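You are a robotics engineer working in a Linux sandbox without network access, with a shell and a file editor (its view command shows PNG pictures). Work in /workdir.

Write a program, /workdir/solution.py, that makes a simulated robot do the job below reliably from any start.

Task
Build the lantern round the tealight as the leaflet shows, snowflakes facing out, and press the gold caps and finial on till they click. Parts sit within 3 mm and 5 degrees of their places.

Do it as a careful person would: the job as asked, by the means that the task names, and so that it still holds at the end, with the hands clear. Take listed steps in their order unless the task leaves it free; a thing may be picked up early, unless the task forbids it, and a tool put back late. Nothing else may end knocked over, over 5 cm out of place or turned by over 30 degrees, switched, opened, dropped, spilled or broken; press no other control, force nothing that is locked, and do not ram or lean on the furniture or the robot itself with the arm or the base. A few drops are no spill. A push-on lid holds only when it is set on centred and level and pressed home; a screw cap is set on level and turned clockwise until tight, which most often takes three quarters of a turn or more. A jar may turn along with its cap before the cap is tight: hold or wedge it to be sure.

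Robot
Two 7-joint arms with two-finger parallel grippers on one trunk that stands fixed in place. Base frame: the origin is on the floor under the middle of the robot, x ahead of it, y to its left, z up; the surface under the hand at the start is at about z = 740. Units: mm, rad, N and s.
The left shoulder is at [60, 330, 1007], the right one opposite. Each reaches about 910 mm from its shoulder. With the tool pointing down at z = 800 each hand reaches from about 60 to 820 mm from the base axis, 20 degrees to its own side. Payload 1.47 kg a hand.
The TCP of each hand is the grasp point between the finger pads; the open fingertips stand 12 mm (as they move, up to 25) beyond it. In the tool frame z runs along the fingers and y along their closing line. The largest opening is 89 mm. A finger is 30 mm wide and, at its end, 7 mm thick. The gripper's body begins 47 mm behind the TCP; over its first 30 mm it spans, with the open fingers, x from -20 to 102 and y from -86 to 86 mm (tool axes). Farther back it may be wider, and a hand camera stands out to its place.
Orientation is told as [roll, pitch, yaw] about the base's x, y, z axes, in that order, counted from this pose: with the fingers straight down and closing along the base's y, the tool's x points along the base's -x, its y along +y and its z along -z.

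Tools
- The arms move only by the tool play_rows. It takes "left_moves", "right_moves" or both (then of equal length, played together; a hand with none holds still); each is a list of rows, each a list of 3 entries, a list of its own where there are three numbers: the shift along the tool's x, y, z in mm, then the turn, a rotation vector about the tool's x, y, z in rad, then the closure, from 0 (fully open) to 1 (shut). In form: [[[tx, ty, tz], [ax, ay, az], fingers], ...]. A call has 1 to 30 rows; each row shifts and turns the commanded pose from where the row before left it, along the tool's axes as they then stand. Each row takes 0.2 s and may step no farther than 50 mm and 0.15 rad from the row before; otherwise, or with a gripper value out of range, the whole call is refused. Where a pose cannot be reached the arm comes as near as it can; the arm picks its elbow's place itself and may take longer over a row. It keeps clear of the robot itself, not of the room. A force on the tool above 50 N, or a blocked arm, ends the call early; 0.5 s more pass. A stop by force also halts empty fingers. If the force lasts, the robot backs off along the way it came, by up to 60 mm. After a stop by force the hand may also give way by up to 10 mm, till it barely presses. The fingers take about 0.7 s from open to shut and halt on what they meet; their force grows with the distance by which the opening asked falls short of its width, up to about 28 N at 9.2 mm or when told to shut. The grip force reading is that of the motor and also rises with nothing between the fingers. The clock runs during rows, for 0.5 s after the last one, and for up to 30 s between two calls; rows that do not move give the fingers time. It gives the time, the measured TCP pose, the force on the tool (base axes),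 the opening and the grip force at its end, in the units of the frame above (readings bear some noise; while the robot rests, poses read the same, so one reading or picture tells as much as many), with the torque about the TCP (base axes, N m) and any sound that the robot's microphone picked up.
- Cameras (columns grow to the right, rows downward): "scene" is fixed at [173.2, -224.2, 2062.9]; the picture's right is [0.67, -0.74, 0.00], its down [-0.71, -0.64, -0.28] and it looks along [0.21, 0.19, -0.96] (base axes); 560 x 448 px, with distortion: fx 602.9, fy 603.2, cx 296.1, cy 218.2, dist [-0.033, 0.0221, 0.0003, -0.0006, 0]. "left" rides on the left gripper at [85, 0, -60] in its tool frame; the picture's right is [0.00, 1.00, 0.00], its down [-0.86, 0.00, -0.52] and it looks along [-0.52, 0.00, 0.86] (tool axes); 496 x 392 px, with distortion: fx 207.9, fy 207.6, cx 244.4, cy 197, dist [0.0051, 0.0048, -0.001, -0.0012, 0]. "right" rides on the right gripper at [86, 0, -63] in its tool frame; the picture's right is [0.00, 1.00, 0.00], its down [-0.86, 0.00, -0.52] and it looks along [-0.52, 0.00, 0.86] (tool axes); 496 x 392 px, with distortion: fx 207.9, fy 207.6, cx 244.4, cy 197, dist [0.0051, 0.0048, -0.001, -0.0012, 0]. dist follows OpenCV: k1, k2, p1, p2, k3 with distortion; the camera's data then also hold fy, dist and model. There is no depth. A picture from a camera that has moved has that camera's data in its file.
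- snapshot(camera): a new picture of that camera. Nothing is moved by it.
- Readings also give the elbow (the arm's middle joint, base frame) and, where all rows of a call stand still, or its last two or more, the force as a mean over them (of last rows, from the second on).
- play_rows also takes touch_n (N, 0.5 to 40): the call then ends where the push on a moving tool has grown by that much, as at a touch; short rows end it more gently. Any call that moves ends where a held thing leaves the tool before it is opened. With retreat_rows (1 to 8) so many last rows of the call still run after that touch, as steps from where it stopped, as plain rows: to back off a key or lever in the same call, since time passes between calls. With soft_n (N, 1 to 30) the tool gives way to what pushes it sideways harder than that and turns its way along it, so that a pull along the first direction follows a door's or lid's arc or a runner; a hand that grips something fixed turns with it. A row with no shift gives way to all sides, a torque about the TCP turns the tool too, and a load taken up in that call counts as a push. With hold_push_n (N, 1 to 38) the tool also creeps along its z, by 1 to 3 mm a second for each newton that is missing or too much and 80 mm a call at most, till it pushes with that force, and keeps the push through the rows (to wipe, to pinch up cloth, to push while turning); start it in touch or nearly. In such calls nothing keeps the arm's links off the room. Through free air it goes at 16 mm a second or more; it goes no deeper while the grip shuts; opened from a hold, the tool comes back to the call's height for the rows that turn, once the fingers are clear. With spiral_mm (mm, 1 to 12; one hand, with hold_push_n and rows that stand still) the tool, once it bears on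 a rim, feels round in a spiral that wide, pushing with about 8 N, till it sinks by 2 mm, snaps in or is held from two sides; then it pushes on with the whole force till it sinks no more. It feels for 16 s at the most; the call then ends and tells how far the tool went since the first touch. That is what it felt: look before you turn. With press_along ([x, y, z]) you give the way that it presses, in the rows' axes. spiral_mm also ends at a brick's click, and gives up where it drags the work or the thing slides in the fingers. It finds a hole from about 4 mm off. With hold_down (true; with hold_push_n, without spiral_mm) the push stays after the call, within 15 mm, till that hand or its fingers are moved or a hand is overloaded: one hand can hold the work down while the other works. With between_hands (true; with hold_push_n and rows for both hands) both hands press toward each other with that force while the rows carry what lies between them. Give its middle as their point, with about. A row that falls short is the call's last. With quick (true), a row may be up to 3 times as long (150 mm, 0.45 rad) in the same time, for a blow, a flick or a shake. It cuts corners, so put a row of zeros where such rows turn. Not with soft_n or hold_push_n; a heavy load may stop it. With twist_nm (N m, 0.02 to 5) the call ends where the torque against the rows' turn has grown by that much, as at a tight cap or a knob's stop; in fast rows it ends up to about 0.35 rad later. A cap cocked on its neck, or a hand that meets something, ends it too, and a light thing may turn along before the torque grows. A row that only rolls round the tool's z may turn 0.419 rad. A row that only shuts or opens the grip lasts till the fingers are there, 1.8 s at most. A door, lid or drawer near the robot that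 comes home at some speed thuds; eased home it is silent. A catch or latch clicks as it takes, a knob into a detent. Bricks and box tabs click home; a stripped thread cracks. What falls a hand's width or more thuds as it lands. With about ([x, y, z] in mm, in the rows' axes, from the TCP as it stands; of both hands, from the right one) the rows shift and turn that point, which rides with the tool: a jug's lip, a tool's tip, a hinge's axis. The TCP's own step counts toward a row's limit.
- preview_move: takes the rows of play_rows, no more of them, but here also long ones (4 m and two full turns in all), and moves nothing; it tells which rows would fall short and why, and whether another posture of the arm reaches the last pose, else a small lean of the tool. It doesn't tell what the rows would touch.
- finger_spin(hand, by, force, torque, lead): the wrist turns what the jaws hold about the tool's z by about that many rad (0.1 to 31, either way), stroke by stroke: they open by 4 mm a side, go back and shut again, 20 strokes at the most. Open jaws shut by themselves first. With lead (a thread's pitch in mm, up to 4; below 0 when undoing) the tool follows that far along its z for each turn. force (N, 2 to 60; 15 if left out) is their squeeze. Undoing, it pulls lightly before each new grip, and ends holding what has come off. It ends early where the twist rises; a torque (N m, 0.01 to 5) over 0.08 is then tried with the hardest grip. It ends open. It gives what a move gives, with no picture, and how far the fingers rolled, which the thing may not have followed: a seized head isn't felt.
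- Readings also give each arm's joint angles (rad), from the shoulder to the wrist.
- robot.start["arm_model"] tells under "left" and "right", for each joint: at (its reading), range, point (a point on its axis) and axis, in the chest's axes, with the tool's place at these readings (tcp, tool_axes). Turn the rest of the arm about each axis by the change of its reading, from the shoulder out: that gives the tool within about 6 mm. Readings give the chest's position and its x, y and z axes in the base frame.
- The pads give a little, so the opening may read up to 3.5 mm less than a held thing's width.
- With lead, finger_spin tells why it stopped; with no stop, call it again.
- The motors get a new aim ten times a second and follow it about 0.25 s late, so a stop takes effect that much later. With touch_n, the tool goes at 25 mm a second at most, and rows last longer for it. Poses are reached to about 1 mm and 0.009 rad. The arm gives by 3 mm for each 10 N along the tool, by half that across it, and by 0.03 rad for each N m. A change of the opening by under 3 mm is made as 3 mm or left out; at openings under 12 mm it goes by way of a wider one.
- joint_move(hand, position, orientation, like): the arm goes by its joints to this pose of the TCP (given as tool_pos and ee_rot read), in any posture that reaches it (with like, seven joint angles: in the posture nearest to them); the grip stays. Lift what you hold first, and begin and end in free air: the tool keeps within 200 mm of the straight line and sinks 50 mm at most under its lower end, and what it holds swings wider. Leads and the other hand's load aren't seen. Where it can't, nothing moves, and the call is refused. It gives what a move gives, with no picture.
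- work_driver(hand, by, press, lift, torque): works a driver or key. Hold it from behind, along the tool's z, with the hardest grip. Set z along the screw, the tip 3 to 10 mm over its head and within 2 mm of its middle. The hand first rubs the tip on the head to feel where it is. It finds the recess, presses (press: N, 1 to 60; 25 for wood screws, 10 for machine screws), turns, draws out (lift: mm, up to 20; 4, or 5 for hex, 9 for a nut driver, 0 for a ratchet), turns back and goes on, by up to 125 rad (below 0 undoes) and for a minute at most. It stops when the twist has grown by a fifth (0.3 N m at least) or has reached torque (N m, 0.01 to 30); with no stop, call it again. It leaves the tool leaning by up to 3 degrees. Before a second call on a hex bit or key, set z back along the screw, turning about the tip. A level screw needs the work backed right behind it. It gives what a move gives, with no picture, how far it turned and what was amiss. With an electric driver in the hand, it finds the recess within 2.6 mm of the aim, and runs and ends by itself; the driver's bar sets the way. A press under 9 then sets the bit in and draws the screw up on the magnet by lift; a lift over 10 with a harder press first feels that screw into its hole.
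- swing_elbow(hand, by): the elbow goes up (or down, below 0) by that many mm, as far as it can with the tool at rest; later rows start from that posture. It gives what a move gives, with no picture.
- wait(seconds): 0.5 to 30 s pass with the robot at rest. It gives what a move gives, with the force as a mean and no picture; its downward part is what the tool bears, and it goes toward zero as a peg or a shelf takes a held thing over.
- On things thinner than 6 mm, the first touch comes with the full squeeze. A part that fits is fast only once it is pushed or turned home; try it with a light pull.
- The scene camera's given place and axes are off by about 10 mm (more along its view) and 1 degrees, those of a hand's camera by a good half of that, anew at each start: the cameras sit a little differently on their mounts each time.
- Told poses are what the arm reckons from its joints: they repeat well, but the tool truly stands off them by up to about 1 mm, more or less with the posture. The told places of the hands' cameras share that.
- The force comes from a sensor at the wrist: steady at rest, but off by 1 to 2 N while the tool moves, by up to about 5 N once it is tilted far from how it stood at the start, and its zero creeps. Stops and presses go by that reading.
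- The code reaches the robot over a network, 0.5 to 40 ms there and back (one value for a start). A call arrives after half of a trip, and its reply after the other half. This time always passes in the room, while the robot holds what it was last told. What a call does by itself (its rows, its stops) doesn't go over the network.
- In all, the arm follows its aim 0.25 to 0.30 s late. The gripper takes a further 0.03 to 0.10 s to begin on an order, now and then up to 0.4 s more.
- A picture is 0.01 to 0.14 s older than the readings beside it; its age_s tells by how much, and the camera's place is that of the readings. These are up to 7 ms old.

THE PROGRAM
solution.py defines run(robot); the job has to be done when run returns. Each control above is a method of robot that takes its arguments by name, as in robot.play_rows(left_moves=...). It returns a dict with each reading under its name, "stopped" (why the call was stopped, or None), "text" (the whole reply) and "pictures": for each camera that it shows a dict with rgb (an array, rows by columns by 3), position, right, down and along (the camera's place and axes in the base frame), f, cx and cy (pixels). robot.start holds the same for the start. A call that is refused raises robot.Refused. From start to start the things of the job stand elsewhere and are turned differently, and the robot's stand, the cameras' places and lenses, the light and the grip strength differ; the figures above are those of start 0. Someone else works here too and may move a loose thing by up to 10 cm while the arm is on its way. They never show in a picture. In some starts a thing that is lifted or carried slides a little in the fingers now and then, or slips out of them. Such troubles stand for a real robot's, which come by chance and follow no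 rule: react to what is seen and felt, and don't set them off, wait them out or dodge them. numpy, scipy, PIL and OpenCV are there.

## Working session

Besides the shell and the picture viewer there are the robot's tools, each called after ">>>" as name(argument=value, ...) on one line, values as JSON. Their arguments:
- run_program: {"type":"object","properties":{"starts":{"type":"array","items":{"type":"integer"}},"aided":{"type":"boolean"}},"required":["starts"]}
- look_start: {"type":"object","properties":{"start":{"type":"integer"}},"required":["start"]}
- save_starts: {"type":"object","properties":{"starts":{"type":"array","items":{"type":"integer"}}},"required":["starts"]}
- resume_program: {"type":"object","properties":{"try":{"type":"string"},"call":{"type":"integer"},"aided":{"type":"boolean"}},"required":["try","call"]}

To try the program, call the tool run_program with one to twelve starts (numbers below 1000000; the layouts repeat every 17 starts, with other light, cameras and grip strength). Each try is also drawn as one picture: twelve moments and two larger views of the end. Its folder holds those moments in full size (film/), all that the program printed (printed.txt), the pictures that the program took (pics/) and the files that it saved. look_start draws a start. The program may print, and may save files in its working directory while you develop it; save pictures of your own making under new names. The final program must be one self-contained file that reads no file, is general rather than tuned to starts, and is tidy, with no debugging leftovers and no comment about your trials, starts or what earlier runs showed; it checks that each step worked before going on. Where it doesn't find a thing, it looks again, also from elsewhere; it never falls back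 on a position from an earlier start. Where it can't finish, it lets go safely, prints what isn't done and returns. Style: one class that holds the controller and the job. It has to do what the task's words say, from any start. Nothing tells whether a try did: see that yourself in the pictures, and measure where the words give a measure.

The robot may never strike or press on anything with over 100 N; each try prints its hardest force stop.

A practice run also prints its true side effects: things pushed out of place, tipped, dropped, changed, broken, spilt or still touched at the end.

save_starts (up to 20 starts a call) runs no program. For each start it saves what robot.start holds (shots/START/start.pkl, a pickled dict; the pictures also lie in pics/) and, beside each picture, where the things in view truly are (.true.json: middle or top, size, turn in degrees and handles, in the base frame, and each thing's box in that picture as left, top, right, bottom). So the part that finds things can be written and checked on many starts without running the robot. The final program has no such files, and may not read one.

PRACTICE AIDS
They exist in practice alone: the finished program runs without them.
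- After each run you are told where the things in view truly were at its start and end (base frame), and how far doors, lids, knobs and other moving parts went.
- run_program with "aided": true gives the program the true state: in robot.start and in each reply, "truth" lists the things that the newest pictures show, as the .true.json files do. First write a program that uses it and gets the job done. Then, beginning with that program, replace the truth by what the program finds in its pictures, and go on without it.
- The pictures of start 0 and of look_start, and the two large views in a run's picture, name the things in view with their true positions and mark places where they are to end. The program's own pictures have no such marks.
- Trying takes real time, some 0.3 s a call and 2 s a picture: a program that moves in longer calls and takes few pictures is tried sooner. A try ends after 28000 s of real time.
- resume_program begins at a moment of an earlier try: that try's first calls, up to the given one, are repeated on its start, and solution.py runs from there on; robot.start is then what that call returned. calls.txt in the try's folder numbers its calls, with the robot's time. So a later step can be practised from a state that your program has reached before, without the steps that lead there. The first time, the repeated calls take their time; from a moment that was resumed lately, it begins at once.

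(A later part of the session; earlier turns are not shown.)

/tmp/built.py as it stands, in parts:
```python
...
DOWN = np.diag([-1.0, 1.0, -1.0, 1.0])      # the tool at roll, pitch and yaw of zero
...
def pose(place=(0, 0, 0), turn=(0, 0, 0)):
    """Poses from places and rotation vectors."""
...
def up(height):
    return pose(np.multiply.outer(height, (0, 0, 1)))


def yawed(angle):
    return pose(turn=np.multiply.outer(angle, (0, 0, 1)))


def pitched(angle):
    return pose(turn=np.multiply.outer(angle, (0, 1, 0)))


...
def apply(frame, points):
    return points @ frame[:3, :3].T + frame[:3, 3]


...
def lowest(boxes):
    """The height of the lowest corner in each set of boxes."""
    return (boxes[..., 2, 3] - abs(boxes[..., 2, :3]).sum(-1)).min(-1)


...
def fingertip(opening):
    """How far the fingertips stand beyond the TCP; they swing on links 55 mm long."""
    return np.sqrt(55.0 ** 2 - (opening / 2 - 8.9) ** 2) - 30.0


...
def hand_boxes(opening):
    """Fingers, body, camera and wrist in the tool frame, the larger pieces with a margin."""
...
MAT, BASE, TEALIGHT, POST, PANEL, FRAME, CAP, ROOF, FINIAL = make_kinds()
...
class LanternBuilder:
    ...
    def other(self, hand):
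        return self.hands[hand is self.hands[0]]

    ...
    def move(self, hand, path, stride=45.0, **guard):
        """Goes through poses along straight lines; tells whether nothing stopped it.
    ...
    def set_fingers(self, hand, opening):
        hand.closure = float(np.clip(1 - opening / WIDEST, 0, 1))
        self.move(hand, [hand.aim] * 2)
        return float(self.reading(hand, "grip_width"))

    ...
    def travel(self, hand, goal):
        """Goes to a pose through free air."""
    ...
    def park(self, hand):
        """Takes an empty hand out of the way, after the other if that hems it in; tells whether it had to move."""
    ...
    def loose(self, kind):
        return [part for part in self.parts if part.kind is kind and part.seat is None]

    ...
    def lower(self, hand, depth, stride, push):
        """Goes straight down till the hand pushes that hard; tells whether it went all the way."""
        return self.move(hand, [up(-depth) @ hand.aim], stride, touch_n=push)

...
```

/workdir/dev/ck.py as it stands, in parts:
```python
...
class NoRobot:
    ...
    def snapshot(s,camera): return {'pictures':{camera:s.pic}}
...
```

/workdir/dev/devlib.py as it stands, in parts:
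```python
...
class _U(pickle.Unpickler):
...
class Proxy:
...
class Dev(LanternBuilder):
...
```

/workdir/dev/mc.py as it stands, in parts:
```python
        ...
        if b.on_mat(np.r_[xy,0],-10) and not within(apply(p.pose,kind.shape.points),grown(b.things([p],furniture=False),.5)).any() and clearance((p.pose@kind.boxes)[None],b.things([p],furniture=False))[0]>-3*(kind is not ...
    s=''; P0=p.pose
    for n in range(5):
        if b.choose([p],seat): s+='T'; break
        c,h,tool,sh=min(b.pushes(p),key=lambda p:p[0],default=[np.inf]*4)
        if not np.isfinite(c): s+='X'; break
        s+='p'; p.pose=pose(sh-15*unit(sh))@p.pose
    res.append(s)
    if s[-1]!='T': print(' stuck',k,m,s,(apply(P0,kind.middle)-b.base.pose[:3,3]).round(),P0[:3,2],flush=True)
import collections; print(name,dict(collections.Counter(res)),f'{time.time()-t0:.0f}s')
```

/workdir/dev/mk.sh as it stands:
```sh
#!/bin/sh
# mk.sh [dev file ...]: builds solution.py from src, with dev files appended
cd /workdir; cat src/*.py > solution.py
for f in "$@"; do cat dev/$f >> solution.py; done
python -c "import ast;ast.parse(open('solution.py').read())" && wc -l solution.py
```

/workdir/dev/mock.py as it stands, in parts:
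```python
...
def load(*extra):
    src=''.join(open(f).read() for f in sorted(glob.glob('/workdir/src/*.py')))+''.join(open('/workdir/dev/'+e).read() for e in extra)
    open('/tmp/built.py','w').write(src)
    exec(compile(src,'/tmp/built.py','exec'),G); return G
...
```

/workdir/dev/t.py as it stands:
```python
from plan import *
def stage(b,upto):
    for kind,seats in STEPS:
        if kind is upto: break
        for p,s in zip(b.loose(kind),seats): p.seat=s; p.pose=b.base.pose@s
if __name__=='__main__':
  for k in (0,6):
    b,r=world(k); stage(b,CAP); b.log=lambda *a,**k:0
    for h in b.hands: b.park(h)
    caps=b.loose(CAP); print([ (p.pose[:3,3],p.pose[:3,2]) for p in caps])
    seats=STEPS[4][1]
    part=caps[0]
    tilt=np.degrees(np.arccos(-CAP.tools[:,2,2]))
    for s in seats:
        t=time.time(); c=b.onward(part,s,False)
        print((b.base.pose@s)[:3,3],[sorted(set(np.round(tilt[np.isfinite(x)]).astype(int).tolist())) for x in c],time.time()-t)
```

```bash
cd /workdir/dev && rm -f /tmp/fur*.pkl && (timeout 570 python mc.py post 60 1 > /tmp/m1 2>&1 & sleep 1; timeout 570 python mc.py panel 60 2 > /tmp/m2 2>&1; wait; cat /tmp/m1 /tmp/m2 | cut -c1-120)
```

```text
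 stuck 12 1 X [-73. 151.   9.] [-0.1  1.   0. ]
 stuck 1 3 X [-34. 238.   9.] [-0.2 -1.   0. ]
 stuck 6 2 pX [-51. 142.   9.] [ 0.1 -1.   0. ]
 stuck 8 1 X [-39. 138.   9.] [ 0.5 -0.8  0. ]
 stuck 0 2 X [-71. 141.   9.] [0.8 0.6 0. ]
 stuck 14 2 X [-91. 189.   9.] [ 0.8 -0.6  0. ]
 stuck 6 0 X [-57. 118.   9.] [ 0.6 -0.8  0. ]
 stuck 13 0 X [-81. 132.   9.] [-0.7  0.7  0. ]
 stuck 4 1 X [ 41. 113.   9.] [ 0.7 -0.7  0. ]
 stuck 15 0 X [-130.  229.    9.] [0.9 0.5 0. ]
 stuck 7 0 X [  9. 137.   9.] [-0.6 -0.8  0. ]
 stuck 1 0 X [-41. 235.   9.] [-0.6 -0.8  0. ]
 stuck 1 1 pX [-61. 183.   9.] [0.5 0.9 0. ]
 stuck 0 0 X [-58. 127.   9.] [-0.5  0.9  0. ]
 stuck 12 0 X [-116.  148.    9.] [-0.9  0.5  0. ]
 stuck 7 0 X [52. 94.  9.] [1. 0. 0.]
 stuck 3 0 X [ 28. 110.   9.] [-0.9 -0.4  0. ]
 stuck 15 0 X [-16. 106.   9.] [ 1.  -0.1  0. ]
 stuck 3 0 X [-19.  87.   9.] [1.  0.2 0. ]
 stuck 7 2 X [-119.  162.    9.] [-0.5  0.9  0. ]
 stuck 3 0 X [-83. 247.   9.] [-0.7  0.7  0. ]
 stuck 16 1 X [106. -54.   9.] [-0.8 -0.6  0. ]
post {'T': 36, 'X': 20, 'pX': 2, 'pT': 2} 111s
 stuck 3 0 X [ 97. 238.   1.] [-0.8  0.6  0. ]
 stuck 13 3 X [118. 203.   1.] [-0.6  0.8  0. ]
 stuck 16 0 X [119.  54.   1.] [ 0.3 -1.   0. ]
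 stuck 15 1 X [113.  66.   1.] [-0.5  0.9  0. ]
 stuck 10 2 X [31. 51.  1.] [-1.  -0.2  0. ]
 stuck 4 3 X [-115.    9.    1.] [ 0.1 -1.   0. ]
 stuck 7 2 X [ 42. 176.   1.] [1.  0.1 0. ]
 stuck 2 1 X [-31.  77.   1.] [-1.  0.  0.]
 stuck 0 3 X [132.  86.   1.] [-1.  -0.2  0. ]
 stuck 0 2 X [106.  65.   1.] [-0.3  1.   0. ]
 stuck 4 2 X [104.  82.   1.] [ 0.7 -0.7  0. ]
 stuck 12 1 X [19. 72.  1.] [0.7 0.7 0. ]
 stuck 13 2 X [38. 45.  1.] [-0.1  1.   0. ]
 stuck 6 0 X [113.  69.   1.] [-0.5  0.9  0. ]
 stuck 12 1 X [115. 111.   1.] [0.5 0.8 0. ]
 stuck 2 2 X [103.  78.   1.] [-0.6  0.8  0. ]
panel {'T': 44, 'X': 16} 222s
```

```bash
cd /workdir/dev && python - <<'EOF'
s=open('mc.py').read()
s=s.replace("""    s=''; P0=p.pose
    for n in range(5):""","""    else: continue
    s=''; P0=p.pose
    for n in range(9):""")
s=s.replace("""        if not np.isfinite(c): s+='X'; break
""","""        if not np.isfinite(c):
            if m+1<len(seats) and kind in(POST,PANEL):
                q=[q for q in b.loose(kind) if q is not p][0]; q.seat=seat; q.pose=b.base.pose@seat; m+=1; seat=seats[m]; s+='o'; continue
            s+='X'; break
        if s.count('p')>3: s+='X'; break
""")
open('mc.py','w').write(s)
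EOF
(timeout 570 python mc.py post 80 1 > /tmp/m1 2>&1 & timeout 570 python mc.py panel 70 2 > /tmp/m2 2>&1; wait; cat /tmp/m1 /tmp/m2 | cut -c1-160)
```

```text
 stuck 12 3 ooX [-73. 151.   9.] [-0.1  1.   0. ]
 stuck 1 3 X [-34. 238.   9.] [-0.2 -1.   0. ]
 stuck 6 3 poX [-51. 142.   9.] [ 0.1 -1.   0. ]
 stuck 6 3 oooX [-57. 118.   9.] [ 0.6 -0.8  0. ]
 stuck 4 3 ooX [ 41. 113.   9.] [ 0.7 -0.7  0. ]
 stuck 7 3 oooX [  9. 137.   9.] [-0.6 -0.8  0. ]
 stuck 7 3 oooX [52. 94.  9.] [1. 0. 0.]
 stuck 3 3 oooX [ 28. 110.   9.] [-0.9 -0.4  0. ]
 stuck 15 3 oooX [-16. 106.   9.] [ 1.  -0.1  0. ]
 stuck 3 3 oooX [-19.  87.   9.] [1.  0.2 0. ]
 stuck 16 3 ooX [106. -54.   9.] [-0.8 -0.6  0. ]
 stuck 14 3 oooX [-49. 155.   9.] [-0.3  1.   0. ]
 stuck 3 3 X [-33. 106.   9.] [-1.  -0.1  0. ]
 stuck 16 3 oooX [-121.  255.    9.] [-1.   0.2  0. ]
post {'T': 51, 'ooX': 3, 'X': 2, 'poX': 1, 'ooT': 2, 'oT': 3, 'oooX': 8, 'oooT': 4, 'pT': 3, 'poT': 1, 'opoT': 2} 172s
 stuck 13 3 X [118. 203.   1.] [-0.6  0.8  0. ]
 stuck 15 3 ooX [113.  66.   1.] [-0.5  0.9  0. ]
 stuck 4 3 X [-115.    9.    1.] [ 0.1 -1.   0. ]
 stuck 0 3 X [132.  86.   1.] [-1.  -0.2  0. ]
 stuck 4 3 oX [104.  82.   1.] [ 0.7 -0.7  0. ]
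 stuck 6 3 oooX [113.  69.   1.] [-0.5  0.9  0. ]
 stuck 12 3 ooX [115. 111.   1.] [0.5 0.8 0. ]
 stuck 2 3 oX [103.  78.   1.] [-0.6  0.8  0. ]
 stuck 15 3 ooX [118. 112.   1.] [-0.5 -0.9  0. ]
 stuck 6 3 oooX [113.  56.   1.] [1.  0.1 0. ]
panel {'T': 47, 'X': 3, 'oooT': 2, 'ooX': 3, 'oT': 1, 'oX': 2, 'oooX': 2} 253s
```

```bash
cd /workdir; cat > dev/tdrag.py <<'EOF'
def run(robot):
    f,name,near=open('/workdir/dev/resume.txt').read().split()[:3]
    b=Dev.__new__(Dev); b.truth={}; b.logf=open('log.txt','w'); b.t0=_time.time(); b.k=0
    for d in ('ck','ov','vw'): os.makedirs(d,exist_ok=True)
    d=_U(open(f,'rb')).load()['b']; d.pop('calls'); b.__dict__.update(d); b.robot=Proxy(robot,b); b.state=robot.start
    hand=b.hands[near=='right']
    def where(tag):
        T=[t for t in robot.snapshot(camera=hand.name).get('truth') or [] if name in t['name'] and t['centre'][2]<765]
        print(tag,b.state[hand.name+'_tool_pos'],b.state[hand.name+'_wrist_force'],b.state['stopped'],[(t['centre'],t['yaw']) for t in T])
        return np.array(T[0]['centre'],float)
    p=b.parts.pop(); print(p.kind.name,p.pose[:3,3])
    b.set_fingers(hand,0); b.park(b.other(hand)); c=apply(p.pose,p.kind.middle)
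    tests=[(0.3,3,(0,-30,0)),(0.6,3,(-25,0,0)),(0,6,(25,0,0)),(0.6,6,(0,25,0))] if name=='panel' else [(0.6,3,(-25,0,0)),(0.6,3,(0,25,0)),(0.6,6,(-20,0,0)),(0.3,6,(0,-25,0))]
    for lean,force,shift in tests:
        turn=pitched(-lean)@yawed(np.pi/2)@DOWN@up(-fingertip(0)); turn=up(-lowest((turn@hand_boxes(0)[[1,2,6,7]])[None])[0])@turn
        tool=pose(c+(0,0,1 if name=='panel' else 9))@turn
        try: b.travel(hand,up(15)@tool)
        except Trouble as t: print(t); continue
        b.lower(hand,20,2,2); c=where('down')
        b.move(hand,[hand.aim]*3+[pose(shift)@hand.aim],3,hold_push_n=force,press_along=(-hand.aim[2,:3]).tolist())
        hand.aim=b.tool(hand); c=where(f'{lean} {force} {shift}')
        b.move(hand,[up(15)@hand.aim],5)
EOF
sh dev/mk.sh devlib.py tdrag.py; echo "/workdir/runs/033_start47/vw/210.pkl panel left" > dev/resume.txt; ls runs/033_start47/vw | sort -n | head -14 | tr '\n' ' '; sed -n '208,212p' runs/033_start47/calls.txt
```

```text
2230 solution.py
178.pkl 180.pkl 187.pkl 189.pkl 191.pkl 193.pkl 196.pkl 198.pkl 200.pkl 204.pkl 206.pkl 208.pkl 210.pkl 215.pkl 208 404.3 s snapshot
209 408.3 s play_rows
210 408.3 s snapshot
211 422.8 s play_rows
212 423.8 s play_rows
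```

```bash
cd /workdir; ls; cat dev/resume.txt; cat dev/tdrag.py; cat dev/mk.sh; cat dev/fin.sh; wc -l src/*
```

```text
bak
dev
mont.py
pics
runs
shots
solution.py
src
start0
tab.py
/workdir/runs/033_start47/vw/210.pkl panel left
def run(robot):
    f,name,near=open('/workdir/dev/resume.txt').read().split()[:3]
    b=Dev.__new__(Dev); b.truth={}; b.logf=open('log.txt','w'); b.t0=_time.time(); b.k=0
    for d in ('ck','ov','vw'): os.makedirs(d,exist_ok=True)
    d=_U(open(f,'rb')).load()['b']; d.pop('calls'); b.__dict__.update(d); b.robot=Proxy(robot,b); b.state=robot.start
    hand=b.hands[near=='right']
    def where(tag):
        T=[t for t in robot.snapshot(camera=hand.name).get('truth') or [] if name in t['name'] and t['centre'][2]<765]
        print(tag,b.state[hand.name+'_tool_pos'],b.state[hand.name+'_wrist_force'],b.state['stopped'],[(t['centre'],t['yaw']) for t in T])
        return np.array(T[0]['centre'],float)
    p=b.parts.pop(); print(p.kind.name,p.pose[:3,3])
    b.set_fingers(hand,0); b.park(b.other(hand)); c=apply(p.pose,p.kind.middle)
    tests=[(0.3,3,(0,-30,0)),(0.6,3,(-25,0,0)),(0,6,(25,0,0)),(0.6,6,(0,25,0))] if name=='panel' else [(0.6,3,(-25,0,0)),(0.6,3,(0,25,0)),(0.6,6,(-20,0,0)),(0.3,6,(0,-25,0))]
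    for lean,force,shift in tests:
        turn=pitched(-lean)@yawed(np.pi/2)@DOWN@up(-fingertip(0)); turn=up(-lowest((turn@hand_boxes(0)[[1,2,6,7]])[None])[0])@turn
        tool=pose(c+(0,0,1 if name=='panel' else 9))@turn
        try: b.travel(hand,up(15)@tool)
        except Trouble as t: print(t); continue
        b.lower(hand,20,2,2); c=where('down')
        b.move(hand,[hand.aim]*3+[pose(shift)@hand.aim],3,hold_push_n=force,press_along=(-hand.aim[2,:3]).tolist())
        hand.aim=b.tool(hand); c=where(f'{lean} {force} {shift}')
        b.move(hand,[up(15)@hand.aim],5)
#!/bin/sh
# mk.sh [dev file ...]: builds solution.py from src, with dev files appended
cd /workdir; cat src/*.py > solution.py
for f in "$@"; do cat dev/$f >> solution.py; done
python -c "import ast;ast.parse(open('solution.py').read())" && wc -l solution.py
#!/bin/sh
# builds the final solution.py: src without the development lines
cd /workdir; cat src/*.py | grep -v '^ *self\.log(' | grep -v '#dev$' > solution.py
python -c "import ast;ast.parse(open('solution.py').read())" && wc -l solution.py
    37 src/00_head.py
   140 src/10_geometry.py
    98 src/30_arm.py
   219 src/40_shapes.py
   296 src/50_vision.py
   243 src/60_control.py
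    75 src/70_seeing.py
   333 src/75_finding.py
   164 src/80_planning.py
   528 src/85_skills.py
     3 src/99_run.py
  2136 total
```

```bash
cd /workdir; cat src/80_planning.py
```

```text
    # ------------------------------------------------------------ choosing grasps

    def rate(self, hand, part, tools, width, rise):
        """Costs of tool poses on a part, for coming along the fingers and for lifting it so high."""
        fixed = np.concatenate([self.things([part]), grown(self.other(hand).parked, 25)])
        cost = np.zeros(len(tools))
        closed, opened = hand_boxes(width + 3), hand_boxes(min(width + SPARE, WIDEST))
        near = np.minimum(8, lowest(tools[:, None] @ closed[[1, 6, -1]]) - self.mat.pose[2, 3])
        live = np.flatnonzero(near > 1.1)
        for boxes, lift, back in ([(closed[[2, 7]], 0, 0)] + [(opened, 0, back) for back in np.linspace(0, BACK, 5)]
                                  + [(closed, lift, 0) for lift in np.linspace(0, rise, int(rise / 15) + 2)]):
            moved = up(lift) @ withdrawn(part.kind, tools, back)
            near[live] = np.minimum(near[live], clearance(moved[live, None] @ boxes, fixed, 8))
            live = live[near[live] > 1.1]
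            if len(boxes) > 2 and (lift, back) in ((0, 0), (0, BACK), (rise, 0)):
                joints, strain = postures(hand.arm, moved[live])
                cost[live] += strain / 2 + abs(joints - self.reading(hand, "joint angles")).sum(1) / 40
                live = live[np.isfinite(strain)]
        result = np.full(len(tools), np.inf)
        result[live] = cost[live] + (8 - near[live]) / 5
        return result

    def rate_grasps(self, hand, part, places, rise):
        """Costs of each of a part's grasps at each of these poses of it."""
        kind = part.kind
        tools = places @ kind.tools[:, None]
        cost = np.zeros(tools.shape[:2])
        for width in np.unique(kind.widths):
            alike = np.broadcast_to(kind.widths[:, None] == width, cost.shape)
            cost[alike] = self.rate(hand, part, tools[alike], width, rise)
        return cost

    def blind(self, hand, part, tools):
        """At which of these tool poses something hides a part from the camera of the coming hand."""
        eyes = (withdrawn(part.kind, tools, BACK) @ inv(hand.camera.pose))[:, :3, 3]
        spots = (tools @ up(15))[:, :3, 3]
        lines = beam(eyes, spots + 0.12 * (eyes - spots), 6)
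        return clearance(lines[:, None], self.things([part], furniture=False), 1) < 0

    def best_goal(self, hand, goals, rise, extra=0.0):
        """Which of these poses the held part is best brought to; None if to none of them."""
        cost = extra + self.rate(hand, hand.part, goals @ inv(hand.hold), hand.width, rise)
        return cost.argmin() if np.isfinite(cost).any() else None

    def free_spots(self, part):
        """Free places on the mat that both arms reach well, the best first."""
        spots = apply(self.mat.pose, np.array(list(product(
            np.arange(-130, 131, 20), np.arange(-300, 301, 20), [MAT_THICKNESS]))))
        room = clearance((pose(spots) @ box(1, 1, (1, 60)))[:, None], self.things([part], furniture=False), 90)
        cost, chosen = norm(spots[:, :2] - (430, 0), axis=1) / 5 - room, []
        for _ in range(3):
            chosen.append(spots[cost.argmin()])
            cost[norm(spots - chosen[-1], axis=1) < 70] = np.inf
        return pose(chosen)

    def fit_together(self, kind, tool, width):
        """For each of a part's symmetries, which grasps leave room for a hand that has it by this tool pose."""
        other = np.concatenate([tool @ up(-back) @ hand_boxes(min(width + SPARE, WIDEST)) for back in (0, 25)])
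        tools = kind.symmetry[:, None] @ kind.tools
        fits = np.tile(kind.widths == kind.widths[0], (len(tools), 1))
        for back in (0, 25):
            fits[fits] = clearance((tools[fits] @ up(-back))[:, None] @ hand_boxes(kind.widths[0] + SPARE), other, 4) > 3
        return fits

    def onward(self, part, seat, detours):
        """For each hand and grasp, the cost of getting a part from there to its seat."""
        kind = part.kind
        goals = self.base.pose @ seat @ kind.symmetry
        cost = np.array([self.rate_grasps(hand, part, goals, kind.entry + HOVER).min(1) for hand in self.hands])
        if detours and kind is not PANEL:
            upright = self.free_spots(part)[0] @ round_about(8) @ kind.rests[0]
            staged = np.array([self.rate_grasps(hand, part, upright, LIFT).min(1) for hand in self.hands])
            cost = np.minimum(cost, np.minimum(8 + staged, 30))
        if detours and kind in PASSABLE:
            if kind.name not in self.pairs:
                self.pairs[kind.name] = [self.fit_together(kind, grasp.tool, grasp.width).any(0) for grasp in kind.grasps]
            for _ in range(3):
                passed = np.where(self.pairs[kind.name], (cost + kind.costs)[::-1, None], np.inf)
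                cost = np.minimum(cost, 9 + passed.min(2))
        return cost + kind.costs

    def choose(self, parts, seat):
        """The best hand, part and grasp for a seat, or None.

        Where no plain grasp leads straight there, detours count too, and fingers that come a
        little askew: the part lines up with them as they shut.
        """
        kind = parts[0].kind
        tips = (kind.tools @ up(fingertip(kind.widths) - 7))[:, None, None]
        for detours in (False, True):
            skews = np.array([0] + both(0.06, 0.12) * detours)
            shifts = kind.symmetry[:, None] @ tips @ pose(turn=np.outer(skews, (1, 0, 0))) @ inv(tips)
            shifts = shifts.reshape(len(tips), -1, 4, 4)
            onward, choices = self.onward(parts[0], seat, detours), []
            for hand, part in product(self.hands, parts):
                cost = (self.rate_grasps(hand, part, part.pose @ shifts, LIFT)
                        + np.tile(40 * abs(skews), len(kind.symmetry)) + onward[int(hand is self.hands[1]), :, None])
                cost[np.outer(kind.widths, np.tile(abs(skews), len(kind.symmetry))) > 3.5] = np.inf
                possible = np.isfinite(cost)
                tools = (part.pose @ shifts @ kind.tools[:, None])[possible]
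                cost[possible] += 4 * self.blind(hand, part, tools)
                for failed in self.failed_grasps if len(tools) else ():
                    distance, angle = apart(failed, tools)
                    cost[possible] += 6 * np.exp(-distance / 30 - angle / 0.5)
                grasp, shift = np.unravel_index(cost.argmin(), cost.shape)
                choices.append(Record(cost=cost[grasp, shift], hand=hand, part=part, shift=shifts[grasp, shift],
                                      hold=inv(kind.tools[grasp]), width=kind.widths[grasp]))
            choice = min(choices, key=lambda choice: choice.cost)
            if choice.cost < (np.inf if detours else 12):
                self.log("choice", kind.name, choice.hand.name, choice.cost, choice.part.pose[:3, 3], "z", (choice.part.pose @ choice.shift @ inv(choice.hold))[:3, 2], "detour" * detours)
                return choice
        return None

    def pushes(self, part):
        """Ways to push a part to where it has more room: a cost, the shut fingers' start, and their shift."""
        kind, steps = part.kind, np.arange(0, 131, 10)
        middle, points = apply(part.pose, kind.middle), apply(part.pose, kind.shape.points)
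        leans = pose(turn=[(0, 0, 0)] + [turn[:3, 0] * lean for turn in round_about(4) for lean in (0.3, 0.6)])
        turns = (leans[:, None] @ round_about(4) @ DOWN @ up(-fingertip(0))).reshape(-1, 4, 4)
        shut = hand_boxes(0)
        turns = up(-lowest(turns[:, None] @ shut[[1, 2, 6, 7]])) @ turns
        others = np.concatenate([self.things([part], furniture=False), self.clutter])
        others = others[len(self.holders) * (kind is ROOF):]
        for heading in round_about(16):
            way, side = heading[:3, 0], heading[:3, 1]
            slid = (pose(np.outer(steps, way) + (0, 0, 1)) @ part.pose)[:, None] @ kind.boxes
            gaps = clearance(slid, np.concatenate([others, self.mat.pose @ MAT.boxes]))
            gain = clearance(slid, others, 30 + kind.radius) - steps * (0.1 + 0.1 * way[0])
            safe = self.on_mat(middle + np.outer(steps, way), -30) | (way[0] > -0.1 and not self.on_mat(middle))
            length = steps[np.where(np.cumprod(gaps > min(gaps[0], 0) - 3) * safe, gain, -np.inf).argmax()]
            behind = min(points[abs((points - middle) @ side) < 12], key=lambda point: point @ way)
            spot = middle + way * ((behind - middle) @ way - 22)
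            spot[2] = max(behind[2] - 7, self.ground(spot) + 1.5)
            tools = pose(spot) @ heading @ turns
            coming = np.concatenate([tools[:, None] @ up(-back) @ shut for back in (0, 20, 40)], 1)
            tools = tools[clearance(coming, part.pose @ kind.boxes) > 2]
            for hand in self.hands if length and len(tools) else ():
                line = pose(np.outer(np.linspace(0, length + 15, 8), way))[:, None] @ tools
                cost = self.rate(hand, part, line.reshape(-1, 4, 4), 0, 15).reshape(8, -1).max(0)
                cost += 3 * (1 + tools[:, 2, 2]) + abs(tools[:, :3, 0] @ way) - gain[steps == length] / 6
                yield cost.min() + self.chance.random(), hand, tools[cost.argmin()], way * (length + 15)

    def meeting(self, giver, hold):
        """A pose of the held part, low over a free spot, at which the other hand can take it in that hold."""
        taker = self.other(giver)
        fingers = [inv(giver.hold)[:3, 2], inv(hold)[:3, 2]][::1 if giver is self.hands[0] else -1]
        above, left = -unit(fingers[0] + fingers[1]), unit(fingers[1] - fingers[0])
        level = pose(turn=Rotation.from_matrix([np.cross(left, above), left, above]).as_rotvec())
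        places = np.array([spot @ pose((40, 0, height)) @ yawed(yaw) @ pitched(pitch) @ pose(turn=(roll, 0, 0))
                           for spot, height, yaw, pitch, roll in product(
                               self.free_spots(giver.part), (120, 170, 230, 300),
                               [0] + both(0.5, 1), (-1, -0.5, 0), [0] + both(0.4))])
        cost, bodies = places[:, 2, 3] / 50, []
        places = places @ level @ pose(-giver.part.kind.middle)
        for hand, held in ((giver, giver.hold), (taker, hold)):
            cost += postures(hand.arm, places @ inv(held) @ up(-BACK))[1]
            joints, strain = postures(hand.arm, places @ inv(held))
            bodies.append(arm_boxes(hand.arm, joints, self.carried(hand)))
            cost += strain + abs(joints - self.reading(hand, "joint angles")).sum(1) / 10
            cost += np.where(clearance(bodies[-1], self.things(), 30) > 25, 0, np.inf)
        for first, second in (bodies, bodies[::-1]):
            cost += np.where(clearance(first[:, -2:], second, 40) > 35, 0, np.inf)
        return places[cost.argmin()] if np.isfinite(cost).any() else None
```

>>> resume_program(try="033_start47", call=210, aided=true)

```text
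start 47: the program ran to its end; ended at 457 s after 27 calls; force stops 0; side effects: none; picture: runs/035_start47/film.png
truly, at the start (base frame, mm): battery tealight middle [493.0, -51.0, 765.0], turned -176.0 degrees; grooved post middle [505.0, 180.0, 798.0], turned -90.0 degrees; snowflake panel middle [639.0, 155.0, 798.0], turned -90.0 degrees; grooved post middle [505.0, 125.0, 798.0], turned -90.0 degrees; snowflake panel middle [639.0, 40.0, 798.0], turned -90.0 degrees; grooved post middle [505.0, 70.0, 798.0], turned -90.0 degrees; snowflake panel middle [729.0, 155.0, 798.0], turned -90.0 degrees; grooved post middle [505.0, 15.0, 798.0], turned -90.0 degrees; snowflake panel middle [729.0, 40.0, 798.0], turned -90.0 degrees; crown frame middle [705.0, -280.0, 759.0], turned -90.0 degrees; lantern roof middle [705.0, -410.0, 774.0], turned -90.0 degrees; corner cap middle [465.0, -452.0, 756.0], turned -151.0 degrees; corner cap middle [505.0, -357.0, 756.0], turned 46.0 degrees; corner cap middle [614.0, -339.0, 756.0], turned 11.0 degrees; corner cap middle [495.0, -405.0, 756.0], turned -90.0 degrees; pointed finial middle [463.0, -296.0, 758.0], turned -178.0 degrees
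truly, at the end (base frame, mm): battery tealight middle [659.0, -120.0, 782.0], turned 154.0 degrees; grooved post middle [705.0, -74.0, 815.0], turned 180.0 degrees; snowflake panel middle [639.0, 155.0, 798.0], turned -90.0 degrees; grooved post middle [613.0, -74.0, 815.0], turned -90.0 degrees; snowflake panel middle [549.0, -26.0, 749.0], turned -47.0 degrees; grooved post middle [705.0, -166.0, 815.0], turned -90.0 degrees; snowflake panel middle [729.0, 155.0, 798.0], turned -90.0 degrees; grooved post middle [614.0, -166.0, 815.0], turned -90.0 degrees; snowflake panel middle [729.0, 40.0, 798.0], turned -90.0 degrees; crown frame middle [705.0, -280.0, 759.0], turned -90.0 degrees; lantern roof middle [705.0, -410.0, 774.0], turned -90.0 degrees; corner cap middle [465.0, -452.0, 756.0], turned -151.0 degrees; pointed finial middle [463.0, -294.0, 758.0], turned 93.0 degrees; blue project board middle [620.0, -120.0, 752.0], turned -90.0 degrees; lantern base middle [660.0, -120.0, 814.0], turned -90.0 degrees; lantern leaflet middle [913.0, -96.0, 873.0], turned -89.0 degrees
panel [511.8 -59.2 749.1]
down [541.6, -25.4, 775.0] [0.0, 0.3, 0.5] stopped in row 11 (left hand): the force on the tool changed by as much as was asked; the commanded pose now lies on the row's line, as far along as the tool got [([548.0, -26.0, 749.0], -47.0)]
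0.3 3 (0, -30, 0) [541.4, -55.5, 775.0] [0.8, 1.7, 2.8] None [([548.0, -26.0, 749.0], -47.0)]
down [534.7, -26.2, 773.7] [0.2, 0.0, 0.6] stopped in row 10 (left hand): the force on the tool changed by as much as was asked; the commanded pose now lies on the row's line, as far along as the tool got [([548.0, -26.0, 749.0], -47.0)]
0.6 3 (-25, 0, 0) [510.1, -26.2, 773.5] [1.6, 0.3, 2.4] None [([548.0, -26.0, 749.0], -47.0)]
down [548.2, -25.7, 774.7] [0.6, 0.0, 0.5] stopped in row 9 (left hand): the force on the tool changed by as much as was asked; the commanded pose now lies on the row's line, as far along as the tool got [([548.0, -26.0, 749.0], -47.0)]
0 6 (25, 0, 0) [571.1, -27.9, 774.6] [-4.5, 0.3, 7.2] None [([549.0, -26.0, 749.0], -47.0)]
down [536.6, -25.5, 773.5] [0.2, 0.2, 0.8] stopped in row 10 (left hand): the force on the tool changed by as much as was asked; the commanded pose now lies on the row's line, as far along as the tool got [([549.0, -26.0, 749.0], -47.0)]
0.6 6 (0, 25, 0) [536.6, -4.9, 773.3] [0.3, -3.5, 5.7] None [([549.0, -26.0, 749.0], -47.0)]
```

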